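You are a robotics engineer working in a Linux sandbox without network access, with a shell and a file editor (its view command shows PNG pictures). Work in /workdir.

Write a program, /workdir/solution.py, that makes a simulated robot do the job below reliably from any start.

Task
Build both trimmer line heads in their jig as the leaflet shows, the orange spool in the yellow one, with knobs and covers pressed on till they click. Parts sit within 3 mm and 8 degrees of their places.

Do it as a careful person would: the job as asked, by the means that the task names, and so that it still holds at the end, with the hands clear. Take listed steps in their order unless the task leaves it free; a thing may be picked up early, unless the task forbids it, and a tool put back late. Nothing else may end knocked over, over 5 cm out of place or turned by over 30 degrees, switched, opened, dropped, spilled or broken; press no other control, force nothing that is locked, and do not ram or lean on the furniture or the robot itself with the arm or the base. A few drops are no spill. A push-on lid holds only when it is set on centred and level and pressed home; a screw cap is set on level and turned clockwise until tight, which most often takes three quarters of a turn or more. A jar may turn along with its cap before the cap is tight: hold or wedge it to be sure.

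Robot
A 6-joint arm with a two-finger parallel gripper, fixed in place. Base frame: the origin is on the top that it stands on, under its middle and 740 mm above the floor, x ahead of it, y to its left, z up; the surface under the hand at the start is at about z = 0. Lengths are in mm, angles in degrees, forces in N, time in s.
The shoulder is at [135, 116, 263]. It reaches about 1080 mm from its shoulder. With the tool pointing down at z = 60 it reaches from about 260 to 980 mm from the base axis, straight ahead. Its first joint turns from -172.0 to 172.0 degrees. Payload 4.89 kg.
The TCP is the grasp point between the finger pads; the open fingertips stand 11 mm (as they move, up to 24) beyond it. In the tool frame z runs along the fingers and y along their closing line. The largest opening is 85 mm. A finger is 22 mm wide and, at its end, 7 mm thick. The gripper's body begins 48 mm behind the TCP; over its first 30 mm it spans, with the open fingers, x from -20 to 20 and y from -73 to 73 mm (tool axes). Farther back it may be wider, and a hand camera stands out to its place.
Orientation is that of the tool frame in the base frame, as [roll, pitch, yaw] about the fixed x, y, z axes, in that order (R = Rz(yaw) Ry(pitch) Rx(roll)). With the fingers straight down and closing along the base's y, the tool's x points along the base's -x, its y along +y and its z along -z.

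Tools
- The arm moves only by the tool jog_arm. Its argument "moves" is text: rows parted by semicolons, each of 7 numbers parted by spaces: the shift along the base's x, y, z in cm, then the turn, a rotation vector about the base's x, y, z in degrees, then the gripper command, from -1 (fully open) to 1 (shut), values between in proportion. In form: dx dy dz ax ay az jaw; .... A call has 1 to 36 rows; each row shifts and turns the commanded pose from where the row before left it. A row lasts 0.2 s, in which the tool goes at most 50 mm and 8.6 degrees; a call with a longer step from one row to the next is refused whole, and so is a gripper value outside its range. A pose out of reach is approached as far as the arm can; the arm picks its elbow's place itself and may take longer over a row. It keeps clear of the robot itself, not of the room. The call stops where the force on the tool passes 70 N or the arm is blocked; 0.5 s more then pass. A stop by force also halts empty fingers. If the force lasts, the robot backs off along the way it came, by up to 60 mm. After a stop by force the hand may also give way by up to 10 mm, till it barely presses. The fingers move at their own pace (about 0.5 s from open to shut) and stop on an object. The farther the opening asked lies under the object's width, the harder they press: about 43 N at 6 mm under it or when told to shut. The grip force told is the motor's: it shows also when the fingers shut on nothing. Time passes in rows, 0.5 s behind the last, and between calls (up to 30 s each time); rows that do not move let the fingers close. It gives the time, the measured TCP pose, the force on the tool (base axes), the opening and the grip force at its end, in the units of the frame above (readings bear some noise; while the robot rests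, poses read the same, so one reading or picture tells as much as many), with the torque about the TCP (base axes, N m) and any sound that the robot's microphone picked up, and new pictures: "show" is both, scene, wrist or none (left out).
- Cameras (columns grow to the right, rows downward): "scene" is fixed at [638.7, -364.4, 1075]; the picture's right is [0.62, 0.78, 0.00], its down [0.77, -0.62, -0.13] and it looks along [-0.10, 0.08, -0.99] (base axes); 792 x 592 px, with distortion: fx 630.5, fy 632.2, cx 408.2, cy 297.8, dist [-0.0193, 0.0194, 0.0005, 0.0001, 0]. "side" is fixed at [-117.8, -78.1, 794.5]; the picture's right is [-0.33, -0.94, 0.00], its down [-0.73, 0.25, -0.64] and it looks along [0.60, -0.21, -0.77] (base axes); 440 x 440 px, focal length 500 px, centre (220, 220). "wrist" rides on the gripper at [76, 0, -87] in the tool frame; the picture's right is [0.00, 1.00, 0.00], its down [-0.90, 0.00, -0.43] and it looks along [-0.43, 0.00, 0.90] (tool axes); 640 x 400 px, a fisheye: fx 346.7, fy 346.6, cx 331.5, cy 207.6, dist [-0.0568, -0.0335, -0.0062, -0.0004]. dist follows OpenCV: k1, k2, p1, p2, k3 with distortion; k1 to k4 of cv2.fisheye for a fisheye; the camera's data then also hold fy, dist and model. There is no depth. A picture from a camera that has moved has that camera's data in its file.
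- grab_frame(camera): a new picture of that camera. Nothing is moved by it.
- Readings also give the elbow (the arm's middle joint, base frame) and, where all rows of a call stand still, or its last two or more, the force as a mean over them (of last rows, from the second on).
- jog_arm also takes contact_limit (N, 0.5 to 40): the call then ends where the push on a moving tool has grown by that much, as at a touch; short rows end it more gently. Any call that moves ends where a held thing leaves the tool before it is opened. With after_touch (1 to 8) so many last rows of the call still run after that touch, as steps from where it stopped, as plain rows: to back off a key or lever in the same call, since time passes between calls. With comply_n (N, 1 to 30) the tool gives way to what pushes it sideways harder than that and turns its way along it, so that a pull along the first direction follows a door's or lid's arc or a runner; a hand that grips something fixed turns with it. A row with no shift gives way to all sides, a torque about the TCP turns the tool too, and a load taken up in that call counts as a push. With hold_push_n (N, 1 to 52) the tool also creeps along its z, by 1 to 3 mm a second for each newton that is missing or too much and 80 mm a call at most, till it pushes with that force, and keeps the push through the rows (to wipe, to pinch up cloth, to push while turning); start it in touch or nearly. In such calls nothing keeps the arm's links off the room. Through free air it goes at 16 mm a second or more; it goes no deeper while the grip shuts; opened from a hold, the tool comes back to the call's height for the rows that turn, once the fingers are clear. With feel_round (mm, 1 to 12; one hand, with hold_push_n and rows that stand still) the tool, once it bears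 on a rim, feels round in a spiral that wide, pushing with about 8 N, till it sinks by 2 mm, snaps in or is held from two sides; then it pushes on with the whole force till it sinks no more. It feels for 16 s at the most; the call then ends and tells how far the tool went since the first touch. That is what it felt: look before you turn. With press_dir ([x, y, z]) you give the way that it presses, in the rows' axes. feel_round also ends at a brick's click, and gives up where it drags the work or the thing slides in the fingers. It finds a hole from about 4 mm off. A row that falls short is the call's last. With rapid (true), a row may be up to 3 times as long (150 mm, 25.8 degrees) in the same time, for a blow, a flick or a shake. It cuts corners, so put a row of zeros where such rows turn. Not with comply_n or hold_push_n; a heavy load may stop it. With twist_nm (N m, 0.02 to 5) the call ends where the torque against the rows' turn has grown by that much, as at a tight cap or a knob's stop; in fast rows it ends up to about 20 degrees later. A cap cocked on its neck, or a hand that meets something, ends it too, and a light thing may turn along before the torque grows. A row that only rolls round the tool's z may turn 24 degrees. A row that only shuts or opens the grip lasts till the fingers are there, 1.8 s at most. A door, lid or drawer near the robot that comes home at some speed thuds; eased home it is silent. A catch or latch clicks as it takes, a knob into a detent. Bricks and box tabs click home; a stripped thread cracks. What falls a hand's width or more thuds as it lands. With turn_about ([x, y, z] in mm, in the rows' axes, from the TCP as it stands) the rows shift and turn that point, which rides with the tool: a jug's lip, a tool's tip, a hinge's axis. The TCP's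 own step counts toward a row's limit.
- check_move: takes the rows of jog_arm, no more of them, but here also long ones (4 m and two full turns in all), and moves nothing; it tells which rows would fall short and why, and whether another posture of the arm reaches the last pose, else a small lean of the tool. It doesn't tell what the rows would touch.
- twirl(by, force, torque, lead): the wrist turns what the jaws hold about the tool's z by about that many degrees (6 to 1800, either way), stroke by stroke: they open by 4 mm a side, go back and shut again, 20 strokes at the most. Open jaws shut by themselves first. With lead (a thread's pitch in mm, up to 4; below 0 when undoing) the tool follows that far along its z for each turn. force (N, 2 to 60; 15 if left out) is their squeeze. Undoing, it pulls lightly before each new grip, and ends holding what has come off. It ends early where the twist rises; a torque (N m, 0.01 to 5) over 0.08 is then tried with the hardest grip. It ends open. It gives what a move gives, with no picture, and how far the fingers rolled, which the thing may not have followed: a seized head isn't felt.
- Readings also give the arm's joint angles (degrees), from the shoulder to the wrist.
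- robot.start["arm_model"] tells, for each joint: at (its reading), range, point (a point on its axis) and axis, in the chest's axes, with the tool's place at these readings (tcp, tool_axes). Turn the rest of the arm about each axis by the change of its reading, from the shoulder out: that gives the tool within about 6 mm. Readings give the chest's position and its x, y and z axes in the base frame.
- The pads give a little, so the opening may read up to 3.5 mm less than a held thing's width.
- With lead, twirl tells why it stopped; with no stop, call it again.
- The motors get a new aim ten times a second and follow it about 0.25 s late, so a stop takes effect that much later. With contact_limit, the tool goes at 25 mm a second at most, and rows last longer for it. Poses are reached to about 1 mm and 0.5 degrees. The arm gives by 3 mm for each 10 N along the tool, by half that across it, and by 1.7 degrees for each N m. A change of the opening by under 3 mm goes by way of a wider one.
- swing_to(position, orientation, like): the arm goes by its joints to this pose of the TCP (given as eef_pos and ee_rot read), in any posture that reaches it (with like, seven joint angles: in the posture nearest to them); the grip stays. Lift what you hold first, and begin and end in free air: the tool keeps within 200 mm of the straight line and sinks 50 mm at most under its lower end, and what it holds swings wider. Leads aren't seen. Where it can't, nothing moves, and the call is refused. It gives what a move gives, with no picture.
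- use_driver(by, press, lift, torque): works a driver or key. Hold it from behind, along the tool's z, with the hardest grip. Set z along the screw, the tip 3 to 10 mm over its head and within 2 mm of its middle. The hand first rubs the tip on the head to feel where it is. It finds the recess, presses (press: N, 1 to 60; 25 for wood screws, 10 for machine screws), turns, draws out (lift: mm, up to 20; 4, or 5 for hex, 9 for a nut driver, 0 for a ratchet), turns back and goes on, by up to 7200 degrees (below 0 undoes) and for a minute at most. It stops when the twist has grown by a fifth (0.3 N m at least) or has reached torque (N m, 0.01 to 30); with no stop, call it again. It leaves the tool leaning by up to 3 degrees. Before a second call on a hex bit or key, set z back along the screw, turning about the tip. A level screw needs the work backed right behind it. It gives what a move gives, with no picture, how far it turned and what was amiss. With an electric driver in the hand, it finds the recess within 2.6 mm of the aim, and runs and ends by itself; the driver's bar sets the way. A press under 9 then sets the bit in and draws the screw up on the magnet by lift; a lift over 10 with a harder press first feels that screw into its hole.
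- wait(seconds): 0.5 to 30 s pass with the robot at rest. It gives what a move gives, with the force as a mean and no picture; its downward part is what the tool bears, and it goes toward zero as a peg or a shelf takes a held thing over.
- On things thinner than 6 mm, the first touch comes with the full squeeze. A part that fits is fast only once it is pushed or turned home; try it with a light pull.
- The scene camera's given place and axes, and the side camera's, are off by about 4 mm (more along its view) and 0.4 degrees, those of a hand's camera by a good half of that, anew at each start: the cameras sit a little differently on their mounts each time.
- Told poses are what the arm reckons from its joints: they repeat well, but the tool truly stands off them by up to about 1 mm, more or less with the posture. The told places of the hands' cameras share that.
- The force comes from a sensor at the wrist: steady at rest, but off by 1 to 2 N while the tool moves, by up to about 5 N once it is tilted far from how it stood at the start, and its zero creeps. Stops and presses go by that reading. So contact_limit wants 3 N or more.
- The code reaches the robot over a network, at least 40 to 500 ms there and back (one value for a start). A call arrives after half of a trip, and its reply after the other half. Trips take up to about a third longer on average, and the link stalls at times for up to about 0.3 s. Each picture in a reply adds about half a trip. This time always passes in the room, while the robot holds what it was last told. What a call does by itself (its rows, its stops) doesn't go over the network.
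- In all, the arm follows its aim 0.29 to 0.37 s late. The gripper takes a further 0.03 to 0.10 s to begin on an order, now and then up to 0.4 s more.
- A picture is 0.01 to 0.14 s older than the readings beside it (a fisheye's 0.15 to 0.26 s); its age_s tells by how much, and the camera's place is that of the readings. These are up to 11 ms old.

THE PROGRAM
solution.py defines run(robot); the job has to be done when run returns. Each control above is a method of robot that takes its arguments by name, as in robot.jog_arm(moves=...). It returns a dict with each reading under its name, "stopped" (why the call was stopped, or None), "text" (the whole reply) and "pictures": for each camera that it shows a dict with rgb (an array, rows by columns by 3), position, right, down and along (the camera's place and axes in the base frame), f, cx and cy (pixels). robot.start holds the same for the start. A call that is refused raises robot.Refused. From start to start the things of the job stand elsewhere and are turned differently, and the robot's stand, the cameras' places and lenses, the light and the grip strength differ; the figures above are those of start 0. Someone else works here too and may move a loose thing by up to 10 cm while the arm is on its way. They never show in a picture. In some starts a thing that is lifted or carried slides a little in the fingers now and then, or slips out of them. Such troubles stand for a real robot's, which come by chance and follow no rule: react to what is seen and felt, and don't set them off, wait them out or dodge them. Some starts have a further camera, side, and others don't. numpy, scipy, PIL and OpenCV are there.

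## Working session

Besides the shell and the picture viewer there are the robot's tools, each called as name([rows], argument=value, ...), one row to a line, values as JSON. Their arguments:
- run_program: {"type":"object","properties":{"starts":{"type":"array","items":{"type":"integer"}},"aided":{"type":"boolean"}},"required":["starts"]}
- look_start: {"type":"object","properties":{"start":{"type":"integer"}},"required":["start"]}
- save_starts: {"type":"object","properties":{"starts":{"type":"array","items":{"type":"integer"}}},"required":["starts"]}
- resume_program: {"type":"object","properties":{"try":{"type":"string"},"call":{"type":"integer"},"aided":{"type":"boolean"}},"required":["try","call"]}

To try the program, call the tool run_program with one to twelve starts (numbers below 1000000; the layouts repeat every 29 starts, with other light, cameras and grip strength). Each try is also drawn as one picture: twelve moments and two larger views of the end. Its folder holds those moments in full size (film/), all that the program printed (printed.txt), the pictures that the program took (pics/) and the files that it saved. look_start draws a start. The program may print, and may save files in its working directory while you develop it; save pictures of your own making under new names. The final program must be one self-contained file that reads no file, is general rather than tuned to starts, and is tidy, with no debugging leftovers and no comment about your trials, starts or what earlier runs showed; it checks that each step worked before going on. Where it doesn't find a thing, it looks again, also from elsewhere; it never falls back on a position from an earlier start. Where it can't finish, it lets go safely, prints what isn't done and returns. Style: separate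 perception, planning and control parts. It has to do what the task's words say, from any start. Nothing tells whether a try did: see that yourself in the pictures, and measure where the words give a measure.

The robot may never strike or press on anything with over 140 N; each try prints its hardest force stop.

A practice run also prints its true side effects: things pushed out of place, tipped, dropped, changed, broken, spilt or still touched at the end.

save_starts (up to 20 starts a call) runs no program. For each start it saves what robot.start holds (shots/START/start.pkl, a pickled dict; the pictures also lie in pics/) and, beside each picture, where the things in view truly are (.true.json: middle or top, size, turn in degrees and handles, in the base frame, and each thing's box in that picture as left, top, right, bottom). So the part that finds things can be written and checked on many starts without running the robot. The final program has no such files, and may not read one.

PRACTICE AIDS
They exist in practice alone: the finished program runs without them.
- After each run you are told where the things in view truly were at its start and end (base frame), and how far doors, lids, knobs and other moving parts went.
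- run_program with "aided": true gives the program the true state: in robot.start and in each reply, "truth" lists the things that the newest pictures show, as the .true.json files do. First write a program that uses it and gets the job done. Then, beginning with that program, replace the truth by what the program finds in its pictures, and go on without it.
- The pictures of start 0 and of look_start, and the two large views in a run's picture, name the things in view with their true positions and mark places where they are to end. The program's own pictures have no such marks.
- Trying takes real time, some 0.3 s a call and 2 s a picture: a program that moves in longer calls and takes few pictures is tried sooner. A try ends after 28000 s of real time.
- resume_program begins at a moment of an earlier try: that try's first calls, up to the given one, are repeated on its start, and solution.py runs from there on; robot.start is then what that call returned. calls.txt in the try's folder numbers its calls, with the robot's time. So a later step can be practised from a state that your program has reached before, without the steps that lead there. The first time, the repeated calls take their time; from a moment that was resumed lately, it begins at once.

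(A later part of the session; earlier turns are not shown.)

```bash
cd /workdir && cat src/20* src/30*
```

```text
# ======================================================================================
# Planning
# ======================================================================================

CLEARANCE = 7.0
FULL_OPENING = 85.0
CAMERA_SEAT = np.array([76.0, 0.0, -87.0])      # in the tool frame
SHOULDER = np.array([60.0, 0.0, 263.0])         # on the first joint's axis
UPPER_ARM, FOREARM, SIDE_STEP, WRIST_LINK, HAND_LENGTH = 425.0, 392.0, 134.0, 100.0, 242.0


def straight(start, goal, step):
    """Poses along the line to the goal, at most step mm and 8 degrees apart."""
    shift, turn = goal[:3, 3] - start[:3, 3], turn_between(start, goal)
    count = int(max(1, np.ceil(length(shift) / step), np.ceil(length(turn) / 8.0)))
    turned = shifted(start, -start[:3, 3])
    return [pose(start[:3, 3] + shift * share, turn * share) @ turned for share in np.arange(1, count + 1) / count]


def arm_posture(tools):
    """For each tool pose: whether it is in reach, the hand's unwrapped yaw, and spheres round the links."""
    tool_x, tool_z = tools[:, :3, 0], tools[:, :3, 2]
    wrist = tools[:, :3, 3] - HAND_LENGTH * tool_z - SHOULDER
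    base_turn = np.degrees(np.arctan2(wrist[:, 1], wrist[:, 0]) - np.arcsin(SIDE_STEP / np.maximum(length(wrist[:, :2]), SIDE_STEP)))
    outward = np.stack([np.cos(np.radians(base_turn)), np.sin(np.radians(base_turn)), 0 * base_turn], axis=1)
    sideways = np.cross(UP, outward)
    link = unit(np.cross(sideways, tool_z))
    roll = np.degrees(np.arctan2((np.cross(link, tool_x) * tool_z).sum(axis=1), (link * tool_x).sum(axis=1)))
    forearm_end = wrist + WRIST_LINK * link - SIDE_STEP * sideways
    out, span = (forearm_end * outward).sum(axis=1), length(forearm_end)
    rise = np.arctan2(forearm_end[:, 2], out) + np.arccos(
        np.clip((UPPER_ARM ** 2 + span ** 2 - FOREARM ** 2) / (2 * UPPER_ARM * span), -1, 1))
    elbow = UPPER_ARM * (np.cos(rise)[:, None] * outward + np.sin(rise)[:, None] * UP)
    in_reach = (out > 125) & (span < UPPER_ARM + FOREARM - 14) & (abs(base_turn) < 165) & (abs(roll) < 168)
    links = [forearm_end + share * (elbow - forearm_end) for share in np.linspace(0, 1, 9)]
    links += [forearm_end + share * SIDE_STEP * sideways for share in (0.5, 1)]
    return in_reach, base_turn + 180 - roll, np.stack(links, axis=1) + SHOULDER


def hand_spheres(opening):
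    """Centres and radii of spheres that cover the hand, in the tool frame."""
    gap, tip = opening / 2, fingertip(opening)
    finger = np.array([(-6, gap + 4, tip - 5, 6), (6, gap + 4, tip - 5, 6), (0, gap + 7, tip - 18, 12),
                       (0, gap + 13, tip - 38, 17), (0, 44 + gap / 5, -62, 22)])
    body = [(0, 0, -75, 38), (0, 0, -112, 46), (0, 0, -155, 46), (0, 0, -198, 48), (0, 0, -242, 62),
            (88, 0, -105, 32), (52, 0, -118, 26), (-52, 0, -100, 27)]
    spheres = np.vstack([finger, finger * [1, -1, 1, 1], body])
    return spheres[:, :3], spheres[:, 3]


def box_distance(points, low, high):
    return length(np.maximum(np.maximum(low - points, points - high), 0))


class Room:
    """What the arm has to keep clear of."""

    def __init__(self, jig, leaflet):
        self.jig, self.leaflet = jig, leaflet
        self.loose = []         # the parts that have been seen on the table
        self.placed = []        # the parts in the jig

    def fixed_distance(self, points):
        """How far the points are from the leaflet, the wall behind it, and the robot's stand."""
        x, y, z = np.moveaxis(apply(inverse(self.leaflet), points), -1, 0)
        face = (z * LEAFLET_DEPTH - (y + 8) * LEAFLET_HEIGHT) / np.hypot(LEAFLET_DEPTH, LEAFLET_HEIGHT)
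        outside = np.stack([np.maximum(np.maximum(face, -8 - y), z - LEAFLET_HEIGHT - 5), abs(x) - LEAFLET_HALF - 12], axis=-1)
        leaflet = np.where(outside.max(axis=-1) > 0, length(np.maximum(outside, 0)), outside.max(axis=-1))
        wall = (points - apply(self.leaflet, (0, LEAFLET_DEPTH, 0))) @ self.jig[:3, 1]
        plinth = box_distance(points, PLINTH[0] * [1, 1, 0], PLINTH[1])
        column = np.maximum(length(points[..., :2] - SHOULDER[:2]) - 78, points[..., 2] - SHOULDER[2] - 80)
        return np.min([leaflet, wall, plinth, column, length(points[..., :2] - CAMERA_POST) - 25], axis=0)

    def clearance(self, tools, opening, without=None):
        """For each tool pose, the least gap between the arm and the room; far below zero if out of reach."""
        tools = np.asarray(tools)
        in_reach, _, links = arm_posture(tools)
        centres, radii = hand_spheres(opening)
        points = centres @ tools[:, :3, :3].transpose(0, 2, 1) + tools[:, None, :3, 3]
        gaps = self.fixed_distance(points)
        gaps = np.minimum(gaps, box_distance(apply(inverse(self.jig), points), [*-PLATE_HALF, 0], [*PLATE_HALF, RING_TOP]))
        for part in self.loose + self.placed:
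            if part is not without:
                beside = length(points[..., :2] - part.pose[:2, 3]) - part.kind.radius
                above = points[..., 2] - part.pose[2, 3] - part.kind.height
                gaps = np.minimum(gaps, np.hypot(np.maximum(beside, 0), np.maximum(above, 0)))
        gaps = np.minimum((gaps - radii).min(axis=1), self.fixed_distance(links).min(axis=1) - 60)
        return np.where(in_reach, gaps, -100.0)

    def is_free(self, places, radius, without=None):
        """Whether discs of that radius on the table touch nothing that is known."""
        gaps = np.minimum(self.fixed_distance(places * [1, 1, 0]),
                          box_distance(apply(inverse(self.jig), places)[..., :2], -PLATE_HALF, PLATE_HALF))
        for part in self.loose:
            if part is not without:
                gaps = np.minimum(gaps, length(places[..., :2] - part.pose[:2, 3]) - part.kind.radius)
        return gaps > radius

    def travel_height(self):
        """A height at which anything passes over the parts, loose or placed."""
        return max([40.0] + [part.pose[2, 3] + part.kind.height for part in self.placed]) + 9.0


def unwrapped_yaw(tool):
    """The hand's yaw, counted on in full turns as far as the last joint has turned."""
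    rough = arm_posture(tool[None])[1][0]
    return rough + wrap(yaw_of(tool) - rough)


def traverse(start, goal, bend):
    """Poses from start to goal, straight (bend 0) or round the base (bend 1), within the wrist's range."""
    ends = np.array([start[:3, 3], goal[:3, 3]]) - SHOULDER
    radii, bearings = length(ends[:, :2]), np.degrees(np.arctan2(ends[:, 1], ends[:, 0]))
    yaws = [unwrapped_yaw(start), unwrapped_yaw(goal)]
    first, last = (pose(turn=(0, 0, -yaw)) @ shifted(end, -end[:3, 3]) for yaw, end in zip(yaws, (start, goal)))
    tip = turn_between(first, last)
    way = length(ends[1] - ends[0]) * (1 + 0.7 * bend)
    count = int(np.ceil(max(1, way / 36, np.hypot(yaws[1] - yaws[0], length(tip)) / 7.5)))
    poses = []
    for share in np.arange(1, count + 1) / count:
        line = ends[0] + share * (ends[1] - ends[0])
        curve = np.interp(share, (0, 1), radii) * heading(np.interp(share, (0, 1), bearings)) + line[2] * UP
        place = SHOULDER + line + bend * (curve - line)
        poses.append(pose(place, (0, 0, np.interp(share, (0, 1), yaws))) @ pose(turn=tip * share) @ first)
    return poses


def plan_route(room, start, goal, opening, load=None):
    """A clear path to the goal: up, across and down. The load is a held part, posed in the tool frame."""
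    def raised(tool, height):
        low = apply(tool, (0, 0, fingertip(opening)))[2] - 0.2 * tilt_of(tool @ pose(turn=(180, 0, 0)))
        if load:
            part = tool @ load.pose
            low = min(low, part[2, 3] - load.kind.radius * np.sin(np.radians(min(tilt_of(part), 90))))
        return shifted(tool, max(0.0, height - low) * UP)

    def is_clear(poses):
        if load and (room.fixed_distance((np.array(poses) @ load.pose)[:, :3, 3]) < load.kind.radius + 2).any():
            return False
        return room.clearance(poses, opening).min() > least

    least = min(CLEARANCE, room.clearance([start, goal], opening).min() - 1)
    for extra in (0, 30, 70, 130, 200, 270):
        height = room.travel_height() + extra
        first, last = raised(start, height), raised(goal, height)
        vias = [raised(hand_pose(apply(room.jig, (x, 60, 0)), yaw), height)
                for x in (0, -170, 170) for yaw in (yaw_of(goal), yaw_of(start), yaw_of(room.jig) + 90)]
        ways = itertools.chain((traverse(first, last, bend) for bend in (0, 1)),
                               (traverse(first, via, 1) + traverse(via, last, 1) for via in vias))
        for way in ways:
            if is_clear(way):
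                rising = straight(start, first, 30) if first[2, 3] > start[2, 3] + 0.5 else []
                sinking = straight(last, goal, 30) if last[2, 3] > goal[2, 3] + 0.5 else []
                return rising + way + sinking
    raise Trouble("no clear way for the arm")


def travel_cost(start, tools):
    """Roughly the seconds that it takes to get to each tool pose."""
    turn = abs(arm_posture(tools)[1] - arm_posture(start[None])[1])
    return np.maximum(length(tools[:, :3, 3] - start[:3, 3]) / 180, turn / 38)


# ---- Grasps ----------------------------------------------------------------------------

@dataclass(eq=False)
class Grasp:
    """A way to take an upright part. Only a direct one serves to put it into the jig."""
    yaw: float          # of the hand, from the part's own if that is keyed
    lean: float
    width: float
    direct: bool

    @property
    def opening(self):
        return self.width + 13.0

    def tool(self, part):
        kind, lean = part.kind, np.radians(self.lean)
        yaw = self.yaw + (yaw_of(part.pose) if kind.keyed else 0.0)
        height = max(kind.grip_height, kind.ledge + 2.0 + FINGER_WIDTH / 2 * abs(np.sin(lean)))
        tips = part.pose[:3, 3] + height * UP + 4 * np.sin(2 * lean) * heading(yaw)
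        return hand_pose(tips, yaw, self.lean) @ pose((0, 0, -fingertip(self.width)))

    def hover(self, part):
        """The pose over the grasp at which the fingers are clear of the part."""
        return shifted(self.tool(part), (part.kind.height - part.kind.grip_height + 9.0) * UP)


def possible_grasps(kind):
    """Every grasp of this kind of part, each with a cost that prefers the direct ones."""
    for lean in (0, 12, -12, 20, -20, 28, -28, 36, -36):
        lean_cost = 0 if lean == 0 else 40 + abs(lean) * (1.0 if lean > 0 else 1.6)
        if kind.name == "eyelet":
            for yaw in (90, 270):
                yield Grasp(yaw, lean, kind.grip_width, lean == 0), lean_cost
                yield Grasp(yaw + 90, lean, EYELET_LENGTH, False), lean_cost + 30
        else:
            for yaw in range(0, 360, 15):
                askew = abs(wrap(yaw - 90, 180)) if kind.keyed else 0       # a lug is to face the camera
                yield Grasp(yaw, lean, kind.grip_width, lean == 0), lean_cost + askew / 6


def plan_grasps(room, part, start):
    """The clear grasps of a part, best first."""
    grasps, costs = zip(*possible_grasps(part.kind))
    tools = np.array([grasp.tool(part) for grasp in grasps])
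    gaps = np.min([room.clearance(tools + rise * np.outer(np.eye(4)[2], np.eye(4)[3]), grasps[0].opening, without=part)
                   for rise in (0, 25, 50)], axis=0)
    costs = np.array(costs) + travel_cost(start, tools) + np.maximum(25 - gaps, 0) / 2
    return [grasps[index] for index in np.argsort(costs) if gaps[index] > CLEARANCE]


def plan_set_down(room, load, start, opening, green):
    """A tool pose that stands the held part upright on a free place, from where it can be taken directly."""
    held = start @ load.pose
    grid = itertools.product(np.arange(-360, 361, 24), np.arange(-168, 241, 24), [0])
    places = apply(room.jig, np.array(list(grid)))
    places = places[room.is_free(places, load.kind.radius + 28) & green(places, load.kind.radius + 14)]
    for place in places[np.argsort(length(places - held[:3, 3]) + 0.6 * length(places - room.jig[:3, 3]))][:60]:
        for turn in (0, 45, -45, 90, -90):
            part = Part(load.kind, load.colour, upright(*place[:2], yaw=yaw_of(held) + turn))
            tool = part.pose @ inverse(load.pose)
            if room.clearance([tool, shifted(tool, 50 * UP)], opening).min() > CLEARANCE:
                if sum(grasp.direct for grasp in plan_grasps(room, part, tool)) > (0 if load.kind.name == "eyelet" else 12):
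                    return tool
    raise Trouble(f"no free place to set the {load} down")


# ---- Viewpoints ------------------------------------------------------------------------

def in_field(tools, points):
    """For each tool pose and point: whether the hand camera sees it well, past the fingers."""
    rays = points - (tools[:, :3, :3] @ CAMERA_SEAT + tools[:, :3, 3])[:, None]
    x, y, z = np.moveaxis(rays @ tools[:, :3, :3], -1, 0)
    angle = np.degrees(np.arctan2(-x, z))
    return (angle > 0) & (angle < 31) & (abs(y) < 0.8 * z) & (length(rays) < 380) & (length(rays[..., :2]) < -rays[..., 2])


def plan_view(room, point, near, opening):
    """A clear tool pose, not far from near, from which the camera looks steeply down on the point."""
    tools, costs = [], []
    for turn, lean, angle, distance in itertools.product(range(-150, 181, 30), (0, 12, 24, 36, -12), (7, 18), (205, 245)):
        tool = hand_pose((0, 0, 0), yaw_of(near) + turn, lean)
        ray = apply(tool @ pose(turn=(0, -angle, 0)), distance * UP)
        tools.append(shifted(tool, point - ray - apply(tool, CAMERA_SEAT)))
        costs.append(abs(angle - lean) / 6 + angle / 8 + distance / 20)
    tools = np.array(tools)
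    eyes = tools[:, :3, :3] @ CAMERA_SEAT + tools[:, :3, 3]
    hidden = sum(ray_hits_box(point + 42 * heading(side), eyes, *PLINTH) for side in range(0, 360, 90))
    costs = costs + travel_cost(near, tools) + 3 * hidden + 1000 * (room.clearance(tools, opening) < CLEARANCE)
    if costs.min() > 1000:
        raise Trouble("there is no clear viewpoint")
    return tools[costs.argmin()]


def calibration_poses(jig):
    """Views of the jig from all round: near ones as when a part is put in, and far ones that show the leaflet's corners."""
    near = [(turn, (x, 0, 48)) for turn, x in ((0, RING_X), (90, RING_X), (90, -RING_X), (180, -RING_X), (270, -RING_X), (270, RING_X))]
    far = [(0, (-100, -50, 170)), (180, (100, -50, 170))]
    return [hand_pose(apply(jig, place), yaw_of(jig) + turn) for turn, place in near + far]


class Search:
    """Keeps track of where on the table parts may still be unseen, and picks the next viewpoint."""

    def __init__(self, room):
        self.room = room
        cells = np.array(list(itertools.product(np.arange(-560, 561, 35), np.arange(-385, 386, 35), [10.0])))
        free = room.is_free(apply(room.jig, cells), 5)
        self.cells = apply(room.jig, cells[free])
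        self.unseen = 1 / (1 + (cells[free, 0] / 380) ** 6 + (cells[free, 1] / 240) ** 6)
        grid = itertools.product(range(-480, 481, 80), range(-240, 321, 80), range(0, 360, 45), (-10, 15))
        tools = np.array([hand_pose(apply(room.jig, (x, y, 185)), yaw_of(room.jig) + yaw, lean) for x, y, yaw, lean in grid])
        self.tools = tools[room.clearance(tools, FULL_OPENING) > 3 * CLEARANCE]
        self.fields = in_field(self.tools, self.cells)

    def suspect(self, place, radius=110.0):
        """Something may have moved to somewhere round this place."""
        self.unseen = np.maximum(self.unseen, 4 / (1 + (length(self.cells[:, :2] - place[:2]) / radius) ** 8))

    def next_viewpoint(self, start):
        index = (self.fields @ self.unseen / (8 + travel_cost(start, self.tools))).argmax()
        tool = self.tools[index]
        self.unseen[self.fields[index]] *= 0.5
        self.tools, self.fields = np.delete(self.tools, index, axis=0), np.delete(self.fields, index, axis=0)
        return tool

    def note(self, view):
        seen = in_field(view.tool[None], self.cells)[0] & view.shows(self.cells)
        self.unseen[seen & ~behind_leaflet(view, self.room.leaflet, self.cells)] *= 0.06


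# ======================================================================================
# Control
# ======================================================================================

class Arm:
    """Sends paths to the robot, and keeps its newest readings."""

    ROWS_PER_CALL = 36

    def __init__(self, robot):
        self.robot = robot
        self.reading = robot.start
        self.jaw = 1 - 2 * min(self.opening, FULL_OPENING) / FULL_OPENING
        self.mount = inverse(self.tool) @ told_camera(self.reading["pictures"]["wrist"])
        self.sounds = []

    @property
    def tool(self):
        result = pose(self.reading["eef_pos"])
        result[:3, :3] = Rotation.from_euler("xyz", self.reading["ee_rot"], degrees=True).as_matrix()
        return result

    @property
    def opening(self):
        return self.reading["opening"]

    @property
    def force(self):
        return np.array(self.reading.get("mean force", self.reading["force"]))

    def _rows(self, start, poses):
        steps = ([*(goal[:3, 3] - last[:3, 3]) / 10, *turn_between(last, goal), self.jaw]
                 for last, goal in zip([start, *poses], poses))
        return "; ".join(" ".join(f"{value:.4f}" for value in step) for step in steps)

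    def follow(self, poses, **options):
        """Runs one row to each pose. Returns why the arm stopped early, or None."""
        poses = [self.tool, *poses]
        for first in range(1, len(poses), self.ROWS_PER_CALL):
            rows = self._rows(poses[first - 1], poses[first:first + self.ROWS_PER_CALL])
            try:
                self.reading = self.robot.jog_arm(moves=rows, **options)
            except self.robot.Refused as refusal:
                raise Trouble(f"the robot refused a move: {refusal}") from refusal
            self.sounds += re.findall("[a-z]+", str(self.reading.get("heard") or ""))
            trace(self, poses[-1], options)  #dev
            if self.reading["stopped"]:
                return self.reading["stopped"]
        return None

    def can_follow(self, poses):
        poses = [self.tool, *poses]
        poses = poses[::int(np.ceil(len(poses) / (self.ROWS_PER_CALL - 1)))] + poses[-1:]
        return "fall short" not in self.robot.check_move(moves=self._rows(poses[0], poses[1:]))["text"]

    def travel(self, poses):
        """Follows a path through free air."""
        stopped = self.follow(poses)
        if stopped:
            raise Trouble(f"the arm stopped on its way: {stopped}")
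        if length(self.tool[:3, 3] - poses[-1][:3, 3]) > 2.0:
            self.follow(straight(self.tool, poses[-1], 20))

    def rise(self, by):
        self.travel(straight(self.tool, shifted(self.tool, by * UP), 12))

    def sink(self, by, limit):
        """Goes straight down until the push has grown by the limit. Returns why it stopped early, or None."""
        return self.follow(straight(self.tool, shifted(self.tool, -by * UP), 3), contact_limit=limit)

    def settle(self, goal, tolerance, point=(0, 0, 0)):
        """Brings a point of the tool frame exactly over its nearby goal.

        Very small steps do not move the arm, so each try goes by way of a short swerve.
        """
        for attempt in range(9):
            miss = length((apply(self.tool, point) - apply(goal, point))[:2])
            turn = turn_between(self.tool, goal)
            slack = 1 + attempt / 10
            note('settle', attempt, (apply(self.tool, point) - apply(goal, point)), turn)  #dev
            if miss < tolerance * slack and length(turn) < 0.45 * slack and abs(self.tool[2, 3] - goal[2, 3]) < 0.9:
                return
            self.travel(straight(self.tool, shifted(goal, (1.8, 1.8, 2.5)), 12) + [goal, goal])

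    def push(self, force, **options):
        """Bears down along the tool with that force for a second."""
        self.follow([self.tool] * 5, hold_push_n=force, **options)

    def jiggle(self, force):
        """Bears down with that force while the hand goes round a tiny circle and rocks about the upright."""
        start = self.tool
        turned = shifted(start, -start[:3, 3])
        circle = [pose(start[:3, 3] + 1.5 * heading(angle), np.sin(np.radians(2 * angle + 45)) * UP) @ turned
                  for angle in range(0, 405, 45)]
        self.follow([start, start, *circle, start, start], hold_push_n=force)

    def set_opening(self, opening):
        self.jaw = float(np.clip(1 - 2 * opening / FULL_OPENING, -1, 1))
        self.follow([self.tool])

    def look(self):
        """A picture of the hand camera, taken at rest."""
        self.follow([self.tool], show="wrist")
        return View(self.reading["pictures"]["wrist"], self.tool, self.opening, self.mount)

    def overview(self, camera="scene"):
        return View(self.robot.grab_frame(camera=camera)["pictures"][camera])
```

```bash
cd /workdir && cat src/40* && cat dev/hooks.py dev/build.sh dev/rv.py dev/summ.py dev/t11.py dev/exp4.py
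```

```text
# ======================================================================================
# The job
# ======================================================================================

@dataclass(eq=False)
class Step:
    """One part of the leaflet's sequence, and where it goes in its housing's frame."""
    kind: Kind
    colour: str
    head: str           # the colour of the head that it belongs to
    x: float
    seat: float         # height of its foot when home
    mouth: float        # height at which its foot first can meet something
    play: float         # how closely it has to be centred
    clicks: bool = False

    def __str__(self):
        return f"{self.colour} {self.kind.name}".strip() + f" of the {self.head} head"


def leaflet_steps():
    heads, spools = ("yellow", "red"), ("orange", "green")
    return ([Step(KINDS["housing"], head, head, 0, 0.0, RING_TOP - PLATE_TOP, 0.25) for head in heads]
            + [Step(KINDS["eyelet"], "", head, x, SILL, RIM, 0.3) for head in heads for x in (SLOT_X, -SLOT_X)]
            + [Step(KINDS["spring"], "", head, 0, CUP_FLOOR, POST, 0.45) for head in heads]
            + [Step(KINDS["spool"], colour, head, 0, 7.7, POST, 0.4) for head, colour in zip(heads, spools)]
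            + [Step(KINDS["knob"], "", head, 0, 33.4, 47.7, 0.35, clicks=True) for head in heads]
            + [Step(KINDS["cover"], head, head, 0, 29.5, 57.7, 0.4, clicks=True) for head in heads])


class Builder:
    """Carries out the steps, checking each by sight and touch."""

    def __init__(self, robot):
        self.arm = Arm(robot)
        self.room = self.search = None
        self.load = None        # the held part, posed in the tool frame
        self.first_sight = None  # that pose, as the camera saw it when the part was gripped
        self.heads = {}         # the pose of each head's housing

    def go(self, goal, opening=None):
        arm = self.arm
        if opening is not None:
            arm.jaw = 1 - 2 * opening / FULL_OPENING
        arm.travel(plan_route(self.room, arm.tool, goal, max(arm.opening, opening or 0), self.load))

    # ---- Getting to know the table

    def find_furniture(self):
        """Finds the jig and the leaflet, looking from other places if need be."""
        arm = self.arm
        views = [View(picture, arm.tool if name == "wrist" else None, arm.opening)
                 for name, picture in arm.reading["pictures"].items()]
        for bearing in (-35, 0, -70, 35, None):
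            jig = find_jig(views[-3:])
            leaflet = None if jig is None else find_leaflet(views, jig)
            if leaflet is not None:
                return Room(jig, leaflet)
            if bearing is not None:
                arm.rise(max(1.0, 420 - arm.tool[2, 3]))
                arm.travel(traverse(arm.tool, hand_pose(SHOULDER + 430 * heading(bearing) + 160 * UP, bearing + 180), 1))
                views += [arm.look(), arm.overview()]
        raise Trouble("the jig and its leaflet were not found")

    def get_bearings(self):
        """Measures the jig and the hand camera's seat exactly, from views all round the jig."""
        arm = self.arm
        room = self.room = self.find_furniture()
        overlooks = [hand_pose(apply(room.jig, (0, 0, 170) - 30 * heading(yaw)), yaw_of(room.jig) + yaw) for yaw in range(0, 360, 45)]
        overlooks = np.array(overlooks)[room.clearance(overlooks, FULL_OPENING) > CLEARANCE]
        for tool in overlooks[np.argsort(travel_cost(arm.tool, overlooks))]:
            self.go(tool, FULL_OPENING)
            views = [arm.look()]
            jig = find_jig(views)
            if jig is not None:
                break
        else:
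            raise Trouble("the hand camera did not find the jig")
        room.jig = jig
        poses = [tool for tool in calibration_poses(jig) if room.clearance([tool], FULL_OPENING)[0] > CLEARANCE]
        poses.sort(key=unwrapped_yaw)
        for tool in poses[::1 if unwrapped_yaw(arm.tool) < np.mean([unwrapped_yaw(tool) for tool in poses]) else -1]:
            self.go(tool)
            views.append(arm.look())
        room.jig, arm.mount = calibrate(views, jig, arm.mount)
        note('leaflet', (inverse(room.jig) @ room.leaflet)[:3, 3], yaw_of(room.leaflet))  #dev
        room.leaflet = find_leaflet(views, room.jig, room.leaflet)
        note('leaflet', (inverse(room.jig) @ room.leaflet)[:3, 3], yaw_of(room.leaflet))  #dev
        note('jig', room.jig[:3, 3], yaw_of(room.jig), 'mount', arm.mount[:3, 3])  #dev
        _pickle.dump((room.jig, room.leaflet, arm.mount), open('room.pkl', 'wb'))  #dev
        self.search = Search(room)
        self.heads = {colour: room.jig @ upright(x, 0, PLATE_TOP) for colour, x in (("yellow", RING_X), ("red", -RING_X))}
        for view in views:
            if view.tool[2, 3] > 100:
                self.take_stock(view)

    def take_stock(self, view):
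        """Enters the parts that the view shows in the list of loose parts."""
        room = self.room
        for part in find_parts(view, room.jig, room.leaflet, view.eye, 1.2 * view.eye[2]):
            self.enter(part)
        self.search.note(view)

    def enter(self, part):
        """Lists a loose part in the stead of those seen at its place before, unless they were seen better."""
        room = self.room
        rivals = [old for old in room.loose if apart(old.pose, part.pose) < max(old.kind.radius, part.kind.radius) + 5]
        if all(part.grain < 1.2 * old.grain for old in rivals):
            part.setbacks = max([0] + [old.setbacks for old in rivals])
            room.loose = [old for old in room.loose if old not in rivals] + [part]
            note('  stock', part, part.pose[:2, 3], part.score, part.grain, truth_near(self.arm, part.pose))  #dev

    def locate(self, step):
        """A loose part for the step; the table is searched until one is known."""
        for _ in range(24):
            parts = [part for part in self.room.loose if part.kind is step.kind and part.colour == step.colour and part.setbacks < 3]
            if parts:
                return min(parts, key=lambda part: apart(part.pose, self.heads[step.head]) - 600 * part.score + 500 * part.setbacks)
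            self.go(self.search.next_viewpoint(self.arm.tool), FULL_OPENING)
            self.take_stock(self.arm.look())
        raise Impasse("the part was not found")

    def forget(self, part, view):
        """The part is not where it was thought to be."""
        self.room.loose.remove(part)
        self.search.suspect(part.pose[:3, 3])
        self.take_stock(view)

    # ---- Taking a part

    def choose_grasp(self, part):
        for grasp in plan_grasps(self.room, part, self.arm.tool)[:8]:
            try:
                route = plan_route(self.room, self.arm.tool, grasp.hover(part), grasp.opening)
            except Trouble:
                continue
            if self.arm.can_follow(route + [grasp.tool(part)]):
                note('grasp', part, grasp)  #dev
                return grasp
        part.setbacks += 1
        raise Trouble(f"the {part} is out of the hand's reach")

    def take(self, part):
        """Looks at the part from above and from close by, then grips and lifts it. Returns the grasp."""
        arm, kind = self.arm, part.kind
        grasp = self.choose_grasp(part)
        self.go(plan_view(self.room, part.pose[:3, 3], grasp.hover(part), grasp.opening), grasp.opening)
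        above = arm.look()
        found = identify(above, [other for other in KINDS.values() if abs(other.radius - kind.radius) < 4], part.pose[:3, 3], 12)
        note('above', found, found and (found.pose[:3, 3], yaw_of(found.pose), found.score), truth_near(arm, part.pose))  #dev
        if not found or (found.kind, found.colour) != (kind, part.colour):
            self.forget(part, above)
            raise Trouble(f"the {part} is not where it was seen")
        self.take_stock(above)
        self.room.loose = [old for old in self.room.loose if apart(old.pose, found.pose) > kind.radius + 5] + [found]
        part, found.setbacks = found, part.setbacks
        grasp = self.choose_grasp(part)
        self.go(grasp.hover(part), grasp.opening)
        near = arm.look()
        frame, score = scan(near, kind.shape, [part.pose], 2.0)
        note('near', frame[:3, 3], score, truth_near(arm, part.pose))  #dev
        if score < 0.4:
            self.forget(part, near)
            raise Trouble(f"the {part} has moved")
        part.pose = fit([above, near], kind.shape, part.pose, ON_TABLE_TWO_VIEWS, widths=(4, 3, 2, 1.5, 1.5))
        note('two', part.pose[:3, 3], yaw_of(part.pose))  #dev
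        arm.settle(grasp.hover(part), 0.6)
        stopped = arm.sink(arm.tool[2, 3] - grasp.tool(part)[2, 3], 5)
        if stopped:
            arm.rise(30)
            part.setbacks += 1
            raise Trouble(f"the fingers met something on the way to the {part}")
        arm.set_opening(0)
        if abs(arm.opening - grasp.width) > 3:
            arm.set_opening(grasp.opening)
            arm.rise(30)
            part.setbacks += 1
            raise Trouble(f"the fingers did not close on the {part}")
        self.room.loose.remove(part)
        held = inverse(arm.tool) @ part.pose
        held[1, 3] = 0.0
        self.load = Part(kind, part.colour, held)
        view = arm.look()
        self.first_sight, _ = held_pose(view, self.load)
        note('held', held[:3, 3], '->', self.first_sight[:3, 3], yaw_of(self.first_sight))  #dev
        if kind.name in ("eyelet", "spring"):       # little of them shows between the fingers
            self.load.pose = shifted(held, np.clip(self.first_sight[0, 3] - held[0, 3], -0.6, 0.6) * np.array([0.5, 0, 0]))
        else:
            self.load.pose = self.first_sight
        if kind.name == "eyelet":                   # the pads square it up
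            self.load.pose = self.load.pose @ pose(turn=(0, 0, wrap(yaw_of(self.load.pose), 90)))
        self.report_load(view)  #dev
        arm.rise(12)
        return grasp

    def report_load(self, view):  #dev
        frame = view.tool @ self.load.pose  #dev
        note('load', self.load, yaw_of(self.load.pose), 'expected at', apply(frame, (0, 0, self.load.kind.height / 2)), truth_near(self.arm, frame, 8, self.load.kind.name))  #dev

    def has_slid(self, view):
        """Whether the held part no longer sits in the hand as it did when it was gripped."""
        load = self.load
        self.report_load(view)  #dev
        if self.arm.opening < 3:
            raise Trouble(f"the {load} has slipped out")
        found, score = held_pose(view, load)
        slide, turn = length(found[:3, 3] - self.first_sight[:3, 3]), length(turn_between(self.first_sight, found))
        note('flat', found[:3, 3] - self.first_sight[:3, 3], turn, score)  #dev
        return slide > 1.0 or turn > 1.0 or score < 0.3

    def set_down(self):
        """Stands the held part on a free place of the table."""
        arm, load = self.arm, self.load
        tool = plan_set_down(self.room, load, arm.tool, arm.opening, table_test(arm.overview()))
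        self.go(shifted(tool, 15 * UP))
        arm.sink(27, 4)
        part = Part(load.kind, load.colour, upright(*(arm.tool @ load.pose)[:2, 3], yaw=yaw_of(arm.tool @ load.pose)), 1.0, 0.5)
        self.let_go()
        self.room.loose.append(part)

    def let_go(self):
        arm, kind = self.arm, self.load.kind
        self.load = None
        arm.set_opening(arm.opening + 8)
        arm.rise(kind.height - kind.grip_height + 6)

    # ---- Putting a part in

    def seat_pose(self, step):
        return self.heads[step.head] @ upright(step.x, 0, step.seat)

    def tool_over(self, step, height, near):
        """The tool pose, turned about like near, that holds the part upright over its seat at that height."""
        seat, load = shifted(self.seat_pose(step), (height - step.seat) * UP), self.load
        turn = yaw_of(near @ load.pose) - yaw_of(seat)
        turn -= wrap(turn, 180) if step.kind.keyed else 0
        return seat @ pose(turn=(0, 0, turn)) @ inverse(load.pose)

    def check_seat(self, step, view):
        """Measures where the ring or the housing is that the held part goes into."""
        blockers = [(step.kind.shape, view.tool @ self.load.pose)]
        blockers += [(part.kind.shape, part.pose) for part in self.room.placed if part.kind.name != "housing"]
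        head = self.heads[step.head]
        shape, frame = (RING, shifted(head, -PLATE_TOP * UP)) if step.kind.name == "housing" else (HOUSING, head)
        found = fit([view], shape, frame, (0.4, 0.4, 0.01, 0.01, 0.01, 0.5), blockers=blockers)
        note('target', found[:3, 3] - frame[:3, 3], yaw_of(inverse(frame) @ found), likeness(view, shape, found, blockers=blockers, tinted=False)[0])  #dev
        self.heads[step.head] = found @ inverse(frame) @ head

    def is_home(self, step, pushed):
        """Whether the held part has got home: by the click, by the depth, and by sight where that may deceive."""
        arm, seat, shape = self.arm, self.seat_pose(step), step.kind.shape
        frame = arm.tool @ self.load.pose
        note('INSERT', step, 'short', frame[2, 3] - seat[2, 3], 'off', frame[:2, 3] - seat[:2, 3], arm.sounds, truth_near(arm, seat, 8, step.kind.name))  #dev
        if step.clicks:
            return "snap" in arm.sounds
        if step.kind.name == "housing":             # it may wedge askew
            frame = fit([arm.look()], shape, frame, ANY_WAY, widths=(6, 4, 3, 2, 1.5, 1.5))
            note('   seen', frame[2, 3] - seat[2, 3], tilt_of(frame))  #dev
            return frame[2, 3] - seat[2, 3] < 0.6 and tilt_of(frame) < 1.0
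        if pushed:                                  # it may have slid up in the fingers
            frame = fit([arm.look()], shape, frame, (0.03, 0.03, 4, 0.01, 0.01, 0.01), widths=(6, 4, 3, 2, 1.5))
            note('   seen', frame[2, 3] - seat[2, 3])  #dev
        return frame[2, 3] - seat[2, 3] < 1.2

    def lower(self, step, feel):
        """Lowers the held part into its seat, by feel if need be. Returns whether it got home."""
        def height():
            return (arm.tool @ self.load.pose)[2, 3] - self.heads[step.head][2, 3]

        arm = self.arm
        arm.sounds.clear()
        arm.sink(height() - step.seat + 2, 7)
        for pushes in range(3):
            if self.is_home(step, pushes > 0):
                return True
            if step.clicks and pushes != 1:
                arm.push(11)
            elif feel and pushes == 0 and height() > step.mouth - 2.5:
                arm.push(9, feel_round=2.5)
            else:
                arm.jiggle(7)
        return self.is_home(step, True)

    def put_in(self, step, wary):
        """Carries the held part to its seat and lets go of it there. If wary, one that has slid is not put in."""
        arm, room = self.arm, self.room
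        seat = self.seat_pose(step)
        yaws = (0, 180) if not step.kind.keyed else (yaw_of(arm.tool) - yaw_of(arm.tool @ self.load.pose) + np.array([0, 180]))
        tools = np.array([self.tool_over(step, step.mouth + 10, hand_pose(seat[:3, 3], yaw_of(seat) + yaw)) for yaw in yaws])
        self.go(tools[np.argmin(travel_cost(arm.tool, tools) + 100 * ~arm_posture(tools)[0])])
        for attempt in range(3):
            view = arm.look()
            if self.has_slid(view) and wary:
                raise Trouble(f"the {self.load} does not sit in the fingers as it did")
            self.check_seat(step, view)
            arm.settle(self.tool_over(step, step.mouth + 3, arm.tool), step.play, self.load.pose[:3, 3])
            if self.lower(step, feel=attempt > 0):
                break
            arm.travel(straight(arm.tool, self.tool_over(step, step.mouth + 8, arm.tool), 8))
        else:
            raise Trouble("it does not go into its seat")
        part = Part(step.kind, step.colour, arm.tool @ self.load.pose)
        self.let_go()
        view = arm.look()
        seat = self.seat_pose(step)
        blockers = [(other.kind.shape, other.pose) for other in room.placed]
        turn = wrap(yaw_of(part.pose) - yaw_of(seat), 180) if step.kind.keyed else 0.0
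        part.pose = fit([view], step.kind.shape, seat @ pose(turn=(0, 0, turn)), blockers=blockers)
        note('PLACED', step, (inverse(seat) @ part.pose)[:3, 3], yaw_of(inverse(seat) @ part.pose), likeness(view, step.kind.shape, part.pose, blockers=blockers, tinted=False), arm.sounds, truth_near(arm, seat, 8, step.kind.name))  #dev
        room.placed.append(part)
        if step.kind.name == "housing":
            self.heads[step.head] = part.pose

    def carry_out(self, step):
        for attempt in range(10):
            try:
                note('=====', step)  #dev
                if self.load:
                    self.set_down()
                if self.take(self.locate(step)).direct:
                    self.put_in(step, wary=attempt % 3 != 2)
                    return
            except Trouble as trouble:
                note('TROUBLE', trouble)  #dev
                if self.load:
                    self.arm.set_opening(0)
                    self.arm.look()  #dev
                    note('TRUTH', truth_near(self.arm, self.arm.tool, 250, self.load.kind.name))  #dev
                    if self.arm.opening < 3:
                        self.search.suspect(self.arm.tool[:3, 3])
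                        self.load = None
        raise Impasse("too many tries")


def run(robot):
    builder, steps = Builder(robot), leaflet_steps()
    try:
        builder.get_bearings()
        while steps:
            builder.carry_out(steps[0])
            steps.pop(0)
        builder.arm.rise(80)
    except (Trouble, Impasse) as trouble:
        print(f"Stopped: {trouble}. Not done: {steps[0]}.")
import time as _time, pickle as _pickle
_F = open('log.txt', 'w')
np.set_printoptions(precision=2, suppress=True, linewidth=200)
_N = [0, 0]
def note(*a): print(*[('%.2f' % x if isinstance(x, float) else x) for x in a], file=_F, flush=True)
_SKIP = ('text','pictures','truth','clock','eef_pos','ee_rot','force','mean force','ft_torque','opening','grasp_force','joint angles','elbow','chest position','chest axes','stopped')
def trace(arm, goal, options):
    r = arm.reading; _N[0] += 1
    extra = {k: str(v)[:150] for k, v in r.items() if k not in _SKIP and v is not None and 'joints allow' not in k and 'stopped in' not in k}
    if r.get('pictures'):
        _N[1] += 1; extra['pic'] = _N[1]
        with open('views.pkl', 'ab') as f: _pickle.dump((_N[1], arm.tool, arm.opening, arm.mount, r.get('truth'), r['pictures']['wrist']['position']), f)
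    note('   >', r['clock'], r['eef_pos'], r['ee_rot'], 'F', r.get('mean force', r['force']), 'o', r['opening'], r['grasp_force'],
         {k: v for k, v in options.items() if k != 'show'} or '', (r['stopped'] or '')[:110], extra or '')
def truth_near(arm, frame, within=30, name=''):
    return [(t['name'], t['centre'], t['yaw'], t['tilt'], t['foot_top_z']) for t in arm.reading.get('truth') or []
            if np.hypot(*(np.array(t['centre'][:2]) - frame[:2, 3])) < within and name in t['name']]
#!/bin/bash
# usage: build.sh dev [extra.py] | final
cd /workdir
if [ "$1" = final ]; then cat src/*.py | grep -v '#dev$' > solution.py
else cat src/*.py dev/hooks.py ${2:+"$2"} > solution.py; fi
python3 -m py_compile solution.py && wc -l solution.py; rm -rf __pycache__
from lib import *
import os
np.set_printoptions(precision=2,suppress=True,linewidth=200)
def records(run):
    d=f'/workdir/runs/{run}'; R=[]
    with open(d+'/views.pkl','rb') as f:
        while True:
            try: R.append(pickle.load(f))
            except EOFError: break
    files=sorted(glob.glob(d+'/pics/*wrist.png'),key=lambda f:int(os.path.basename(f).split('_')[0]))[1:]
    return {r[0]:(f,)+r[1:] for r,f in zip(R,files)}
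def view(R,n,m=None):
    f,tool,op,mount,tr,pos=R[n]; p=loadpic(f); assert abs(p['position']-pos).max()<0.2
    v=View(p,tool,op,mount if m is None else m); v.rgb=p['rgb']; v.truth=tr; return v
def room(run): return pickle.load(open(f'/workdir/runs/{run}/room.pkl','rb'))
def overlay(v,shape,frame,blockers=(),half=110,zoom=2):
    c=v.project(apply(frame,[0,0,10])); M=np.array([[zoom,0,half*zoom-c[0]*zoom],[0,zoom,half*zoom-c[1]*zoom]])
    im=cv2.warpAffine(v.rgb,M,(2*half*zoom,)*2,flags=cv2.INTER_CUBIC)
    for p in visible_edges(v,shape,frame,blockers)[1]: cv2.circle(im,tuple(np.int32((M@[*p,1])*16)),14,(0,255,255),-1,cv2.LINE_AA,4)
    return im
import re,sys,glob,numpy as np
# one short report per run: troubles, repeated insertions, odd placings
for f in sorted(sum([glob.glob(f'/workdir/runs/{a}*/log.txt') for a in sys.argv[1:]],[])):
    L=open(f).read().split('\n'); step=''; n=0; out=[]; clock=0; pic=0; placed=0
    for l in L:
        if l.startswith('   >'):
            clock=l.split()[1]; m=re.search(r"'pic': (\d+)",l); pic=m.group(1) if m else pic
            m=re.search(r"'heard': '(.*?)'",l)
            if m and m.group(1)!='snap': out.append(f'  {clock} heard {m.group(1)}')
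        if l.startswith('====='): step=l[6:].replace(' of the','').replace(' head',''); n=0
        if l.startswith('INSERT'): n+=1
        if l.startswith(('TROUBLE','TRUTH','FOUND')): out.append(f'  {clock} p{pic} {step}: {l[:230]}')
        if l.startswith('PLACED'):
            placed+=1; m=re.match(r'PLACED .*? \[(.*?)\] (\S+) \[(.*?)\] (\[.*?\]) (.*)',l); off=np.array(m.group(1).split(),float); sc=float(m.group(3)); T=eval(m.group(5))
            if n>1 or np.hypot(*off[:2])>1.2 or sc<0.35 or any(2<t[3]<178 for t in T): out.append(f'  {clock} p{pic} {step}: {n} checks, off {off[:2]} score {sc} {[t[1:4] for t in T]}')
    print(f.split('/')[-2],'placed',placed,'t',clock); 
    if out: print('\n'.join(out[:16]))
from rv import *
ims=[]
for a in sys.argv[1:]:
    run,n=a.split(':'); R=records(run); v=view(R,int(n)); ims.append(v.rgb)
if len(ims)%2: ims.append(ims[0]*0)
save('a.png',np.vstack([np.hstack(ims[i:i+2]) for i in range(0,len(ims),2)]))

def run(robot):
    b = Builder(robot); arm = b.arm
    jig, leaflet, arm.mount = _pickle.load(open('/workdir/runs/012_start1/room.pkl', 'rb'))
    b.room = Room(jig, leaflet); arm.jaw = 1.0
    b.heads = {c: jig @ upright(x, 0, PLATE_TOP) for c, x in (("yellow", RING_X), ("red", -RING_X))}
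    step = leaflet_steps()[0]
    b.load = Part(step.kind, 'yellow', pose((0.25, 0.07, 35.7)) @ pose(turn=(0, 0, -90.31)) @ pose(turn=(180, 0, 0)))
    rng = np.random.default_rng(1)
    def measure():
        view = arm.look()
        flat = fit([view], HOUSING, view.tool @ b.load.pose, (1, 1, 0.01, 0.01, 0.01, 3))
        free = fit([view], HOUSING, flat, ANY_WAY)
        ring = fit([view], RING, jig @ upright(RING_X, 0), (1, 1, 0.01, 0.01, 0.01, 1), blockers=[(HOUSING, flat)])
        return view, flat, free, ring
    def desc(f, ring):
        r = inverse(ring) @ f
        return '%5.2f %5.2f %5.2f yaw %5.2f tilt %5.2f %5.2f' % (*(r[:3, 3] - (0, 0, PLATE_TOP)), wrap(yaw_of(r), 180), *np.degrees(r[:2, 2]))
    arm.travel(straight(arm.tool, b.tool_over(step, step.mouth + 2, arm.tool), 8))
    for n in range(40):
        off = rng.uniform(-1, 1, 3) * (0.7, 0.7, 0.7)
        goal = b.tool_over(step, step.mouth + 2, arm.tool)
        goal = pose(goal[:3, 3] + (off[0], off[1], 0), (0, 0, off[2])) @ shifted(goal, -goal[:3, 3])
        arm.travel(straight(arm.tool, shifted(goal, (1.8, 1.8, 2.5)), 12) + [goal, goal])
        view, flat, free, ring = measure()
        b.load.pose = inverse(view.tool) @ flat
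        z0 = arm.tool[2, 3]
        short = lambda: (arm.tool @ b.load.pose)[2, 3] - PLATE_TOP
        arm.sink(short() + 2, 7); s1 = short()
        line = 'T %2d flat %s | free %s | short %5.2f' % (n, desc(flat, ring), desc(free, ring), s1)
        if s1 > 0:
            view, flat2, free2, ring2 = measure()
            line += ' | then %s tq %s' % (desc(free2, ring2), arm.reading['ft_torque'])
            base = arm.tool
            ps = [pose(base[:3, 3] + 1.5 * heading(a), (0, 0, 1.0 * np.sin(np.radians(2 * a + 45)))) @ shifted(base, -base[:3, 3]) for a in range(0, 405, 45)] + [base, base]
            arm.follow(ps, hold_push_n=7)
            line += ' | wiggle %5.2f' % short()
            view, flat2, free2, ring2 = measure()
            line += ' %s' % desc(free2, ring2)
        note(line)
        arm.travel(straight(arm.tool, b.tool_over(step, step.mouth + 4, arm.tool), 8))
```

View /workdir/start0/pics/000_scene.png

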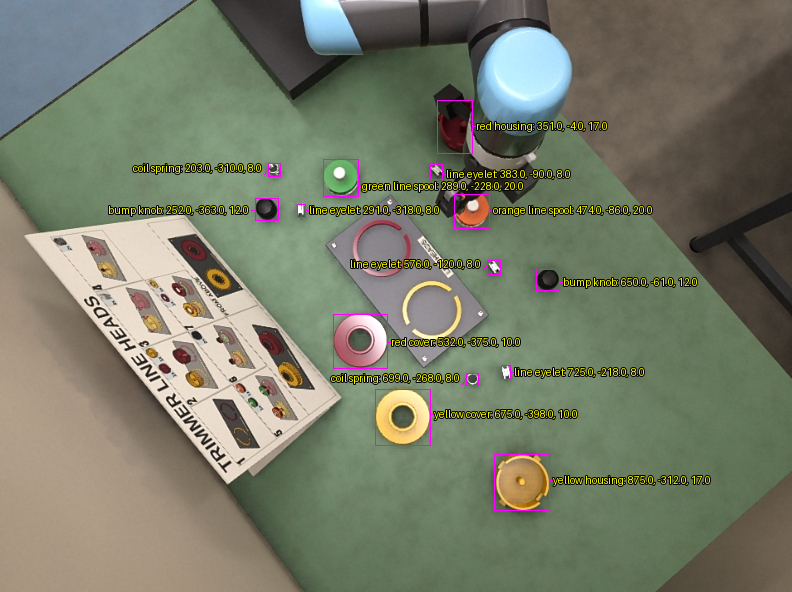

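```bash
cd /workdir && python3 dev/summ.py 014; ls runs | tr '\n' ' '; ls runs/014_start13 runs/014_start13/film
```

```text
014_start10 placed 0 t 217.80
  63.10 p11 yellow housing yellow: TROUBLE the arm stopped on its way: stopped in row 11: the held thing left the tool; the commanded pose is now the measured one
  64.90 p12 yellow housing yellow: TRUTH [('yellow housing', [463.0, -308.0, 17.0], -162.0, 0, [0.0, 34.0]), ('red housing', [660.0, -346.0, 17.0], -44.0, 0, [0.0, 34.0])]
  85.10 p16 yellow housing yellow: TROUBLE the arm stopped on its way: stopped in row 12: the held thing left the tool; the commanded pose is now the measured one
  86.90 p17 yellow housing yellow: TRUTH [('yellow housing', [458.0, -227.0, 25.0], 153.0, 9, [-2.0, 51.0])]
014_start11 placed 14 t 590.40
  214.10 p39 eyelet red: TROUBLE the eyelet has moved
  369.30 p64 green spool red: TROUBLE the green spool is not where it was seen
  376.90 p66 green spool red: TROUBLE the green spool is not where it was seen
  386.30 p68 green spool red: TROUBLE the green spool is not where it was seen
  393.40 p70 green spool red: TROUBLE the green spool is not where it was seen
  423.20 p75 green spool red: TROUBLE the green spool is not where it was seen
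  431.50 p77 green spool red: TROUBLE the green spool is not where it was seen
014_start12 placed 11 t 562.70
  307.50 heard thud
  392.80 p66 knob yellow: TROUBLE the knob is not where it was seen
014_start13 placed 5 t 374.90
  175.90 p34 eyelet yellow: TROUBLE the eyelet does not sit in the fingers as it did
  177.70 p35 eyelet yellow: TRUTH [('line eyelet', [658.0, -300.0, 50.0], 0.0, 1, [41.0, 58.0]), ('line eyelet', [578.0, -300.0, 49.0], 0.0, 1, [41.0, 58.0])]
  189.80 p37 eyelet yellow: TROUBLE the eyelet has moved
  217.80 p42 eyelet yellow: 1 checks, off [ 0.04 -0.1 ] score 0.15 []
014_start16 placed 14 t 590.60
  458.30 p68 knob yellow: 2 checks, off [ 0.59 -0.16] score 0.65 [([619.0, -300.0, 56.0], 8.0, 0)]
  480.80 p70 knob red: TROUBLE the fingers did not close on the knob
  484.40 p71 knob red: TROUBLE the knob is not where it was seen
014_start17 placed 14 t 653.50
  142.40 p22 red housing red: 2 checks, off [0.33 0.31] score 0.62 [([482.0, -300.0, 27.0], 180.0, 0)]
  317.20 p47 spring yellow: TROUBLE the spring is not where it was seen
  408.10 p60 orange spool yellow: TROUBLE the arm stopped on its way: stopped in row 9: the held thing left the tool; the commanded pose is now the measured one
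  410.70 p61 orange spool yellow: TRUTH [('orange line spool', [804.0, -282.0, 20.0], -30.0, 0, [0.0, 40.0])]
014_start19 placed 7 t 598.00
  75.20 p12 yellow housing yellow: TROUBLE the arm stopped on its way: stopped in row 8: the held thing left the tool; the commanded pose is now the measured one
  77.60 p13 yellow housing yellow: TRUTH [('yellow housing', [770.0, -306.0, 17.0], -8.0, 0, [0.0, 34.0]), ('red housing', [616.0, -112.0, 17.0], 179.0, 0, [0.0, 34.0])]
  154.80 p27 red housing red: 2 checks, off [0.24 0.06] score 0.51 [([482.0, -299.0, 27.0], -180.0, 0)]
  213.20 p36 eyelet yellow: TROUBLE the eyelet does not sit in the fingers as it did
  215.80 p37 eyelet yellow: TRUTH [('line eyelet', [657.0, -300.0, 31.0], 0.0, 0, [23.0, 40.0]), ('line eyelet', [578.0, -300.0, 62.0], 180.0, 0, [54.0, 70.0])]
  349.80 p55 eyelet red: TROUBLE the eyelet does not sit in the fingers as it did
  352.40 p56 eyelet red: TRUTH [('line eyelet', [657.0, -300.0, 31.0], 0.0, 0, [23.0, 40.0]), ('line eyelet', [522.0, -299.0, 31.0], 0.0, 0, [23.0, 40.0]), ('line eyelet', [444.0, -299.0, 63.0], -180.0, 0, [54.0, 71.0]), ('line eyelet', [579.0, -300.0, 31
  442.10 p69 spring red: TROUBLE the arm stopped on its way: stopped in row 9: the held thing left the tool; the commanded pose is now the measured one
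  444.50 p70 spring red: TRUTH [('coil spring', [618.0, -300.0, 22.0], 172.0, 0, [14.0, 30.0]), ('coil spring', [281.0, -295.0, 9.0], -81.0, 90, [-3.0, 21.0])]
014_start5 placed 14 t 608.80
014_start8 placed 14 t 541.90
  91.30 p18 yellow housing yellow: 2 checks, off [ 0.49 -0.1 ] score 0.62 [([569.0, -250.0, 27.0], 0.0, 0)]
  385.10 p67 orange spool yellow: 2 checks, off [ 0.24 -0.35] score 0.72 [([569.0, -250.0, 38.0], -177.0, 0)]
  418.30 p73 green spool red: 2 checks, off [ 0.67 -0.47] score 0.71 [([433.0, -250.0, 38.0], 60.0, 0)]
  446.20 p78 knob yellow: 2 checks, off [ 0.83 -0.18] score 0.64 [([569.0, -250.0, 56.0], -44.0, 0)]
014_start9 placed 14 t 474.10
  417.10 p81 knob red: 2 checks, off [0.58 0.16] score 0.58 [([300.0, -518.0, 56.0], -75.0, 0)]
  471.90 p91 red cover red: 2 checks, off [ 0.25 -0.23] score 0.54 [([300.0, -518.0, 49.0], -132.0, 0)]
003_start10 004_start29 005_start29 006_start29 007_start29 008_start29 008_start3 009_start29 009_start3 010_start18 011_start14 011_start15 011_start16 011_start19 012_start0 012_start1 012_start2 012_start4 012_start5 012_start6 012_start7 012_start8 013_start1 014_start10 014_start11 014_start12 014_start13 014_start16 014_start17 014_start19 014_start5 014_start8 014_start9 runs/014_start13:
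calls.txt
film
film.png
log.txt
pics
printed.txt
room.pkl
solution.py
views.pkl

runs/014_start13/film:
00_0s.png
01_27s.png
02_51s.png
03_73s.png
04_97s.png
05_114s.png
06_143s.png
07_172s.png
08_210s.png
09_259s.png
10_311s.png
11_375s.png
```

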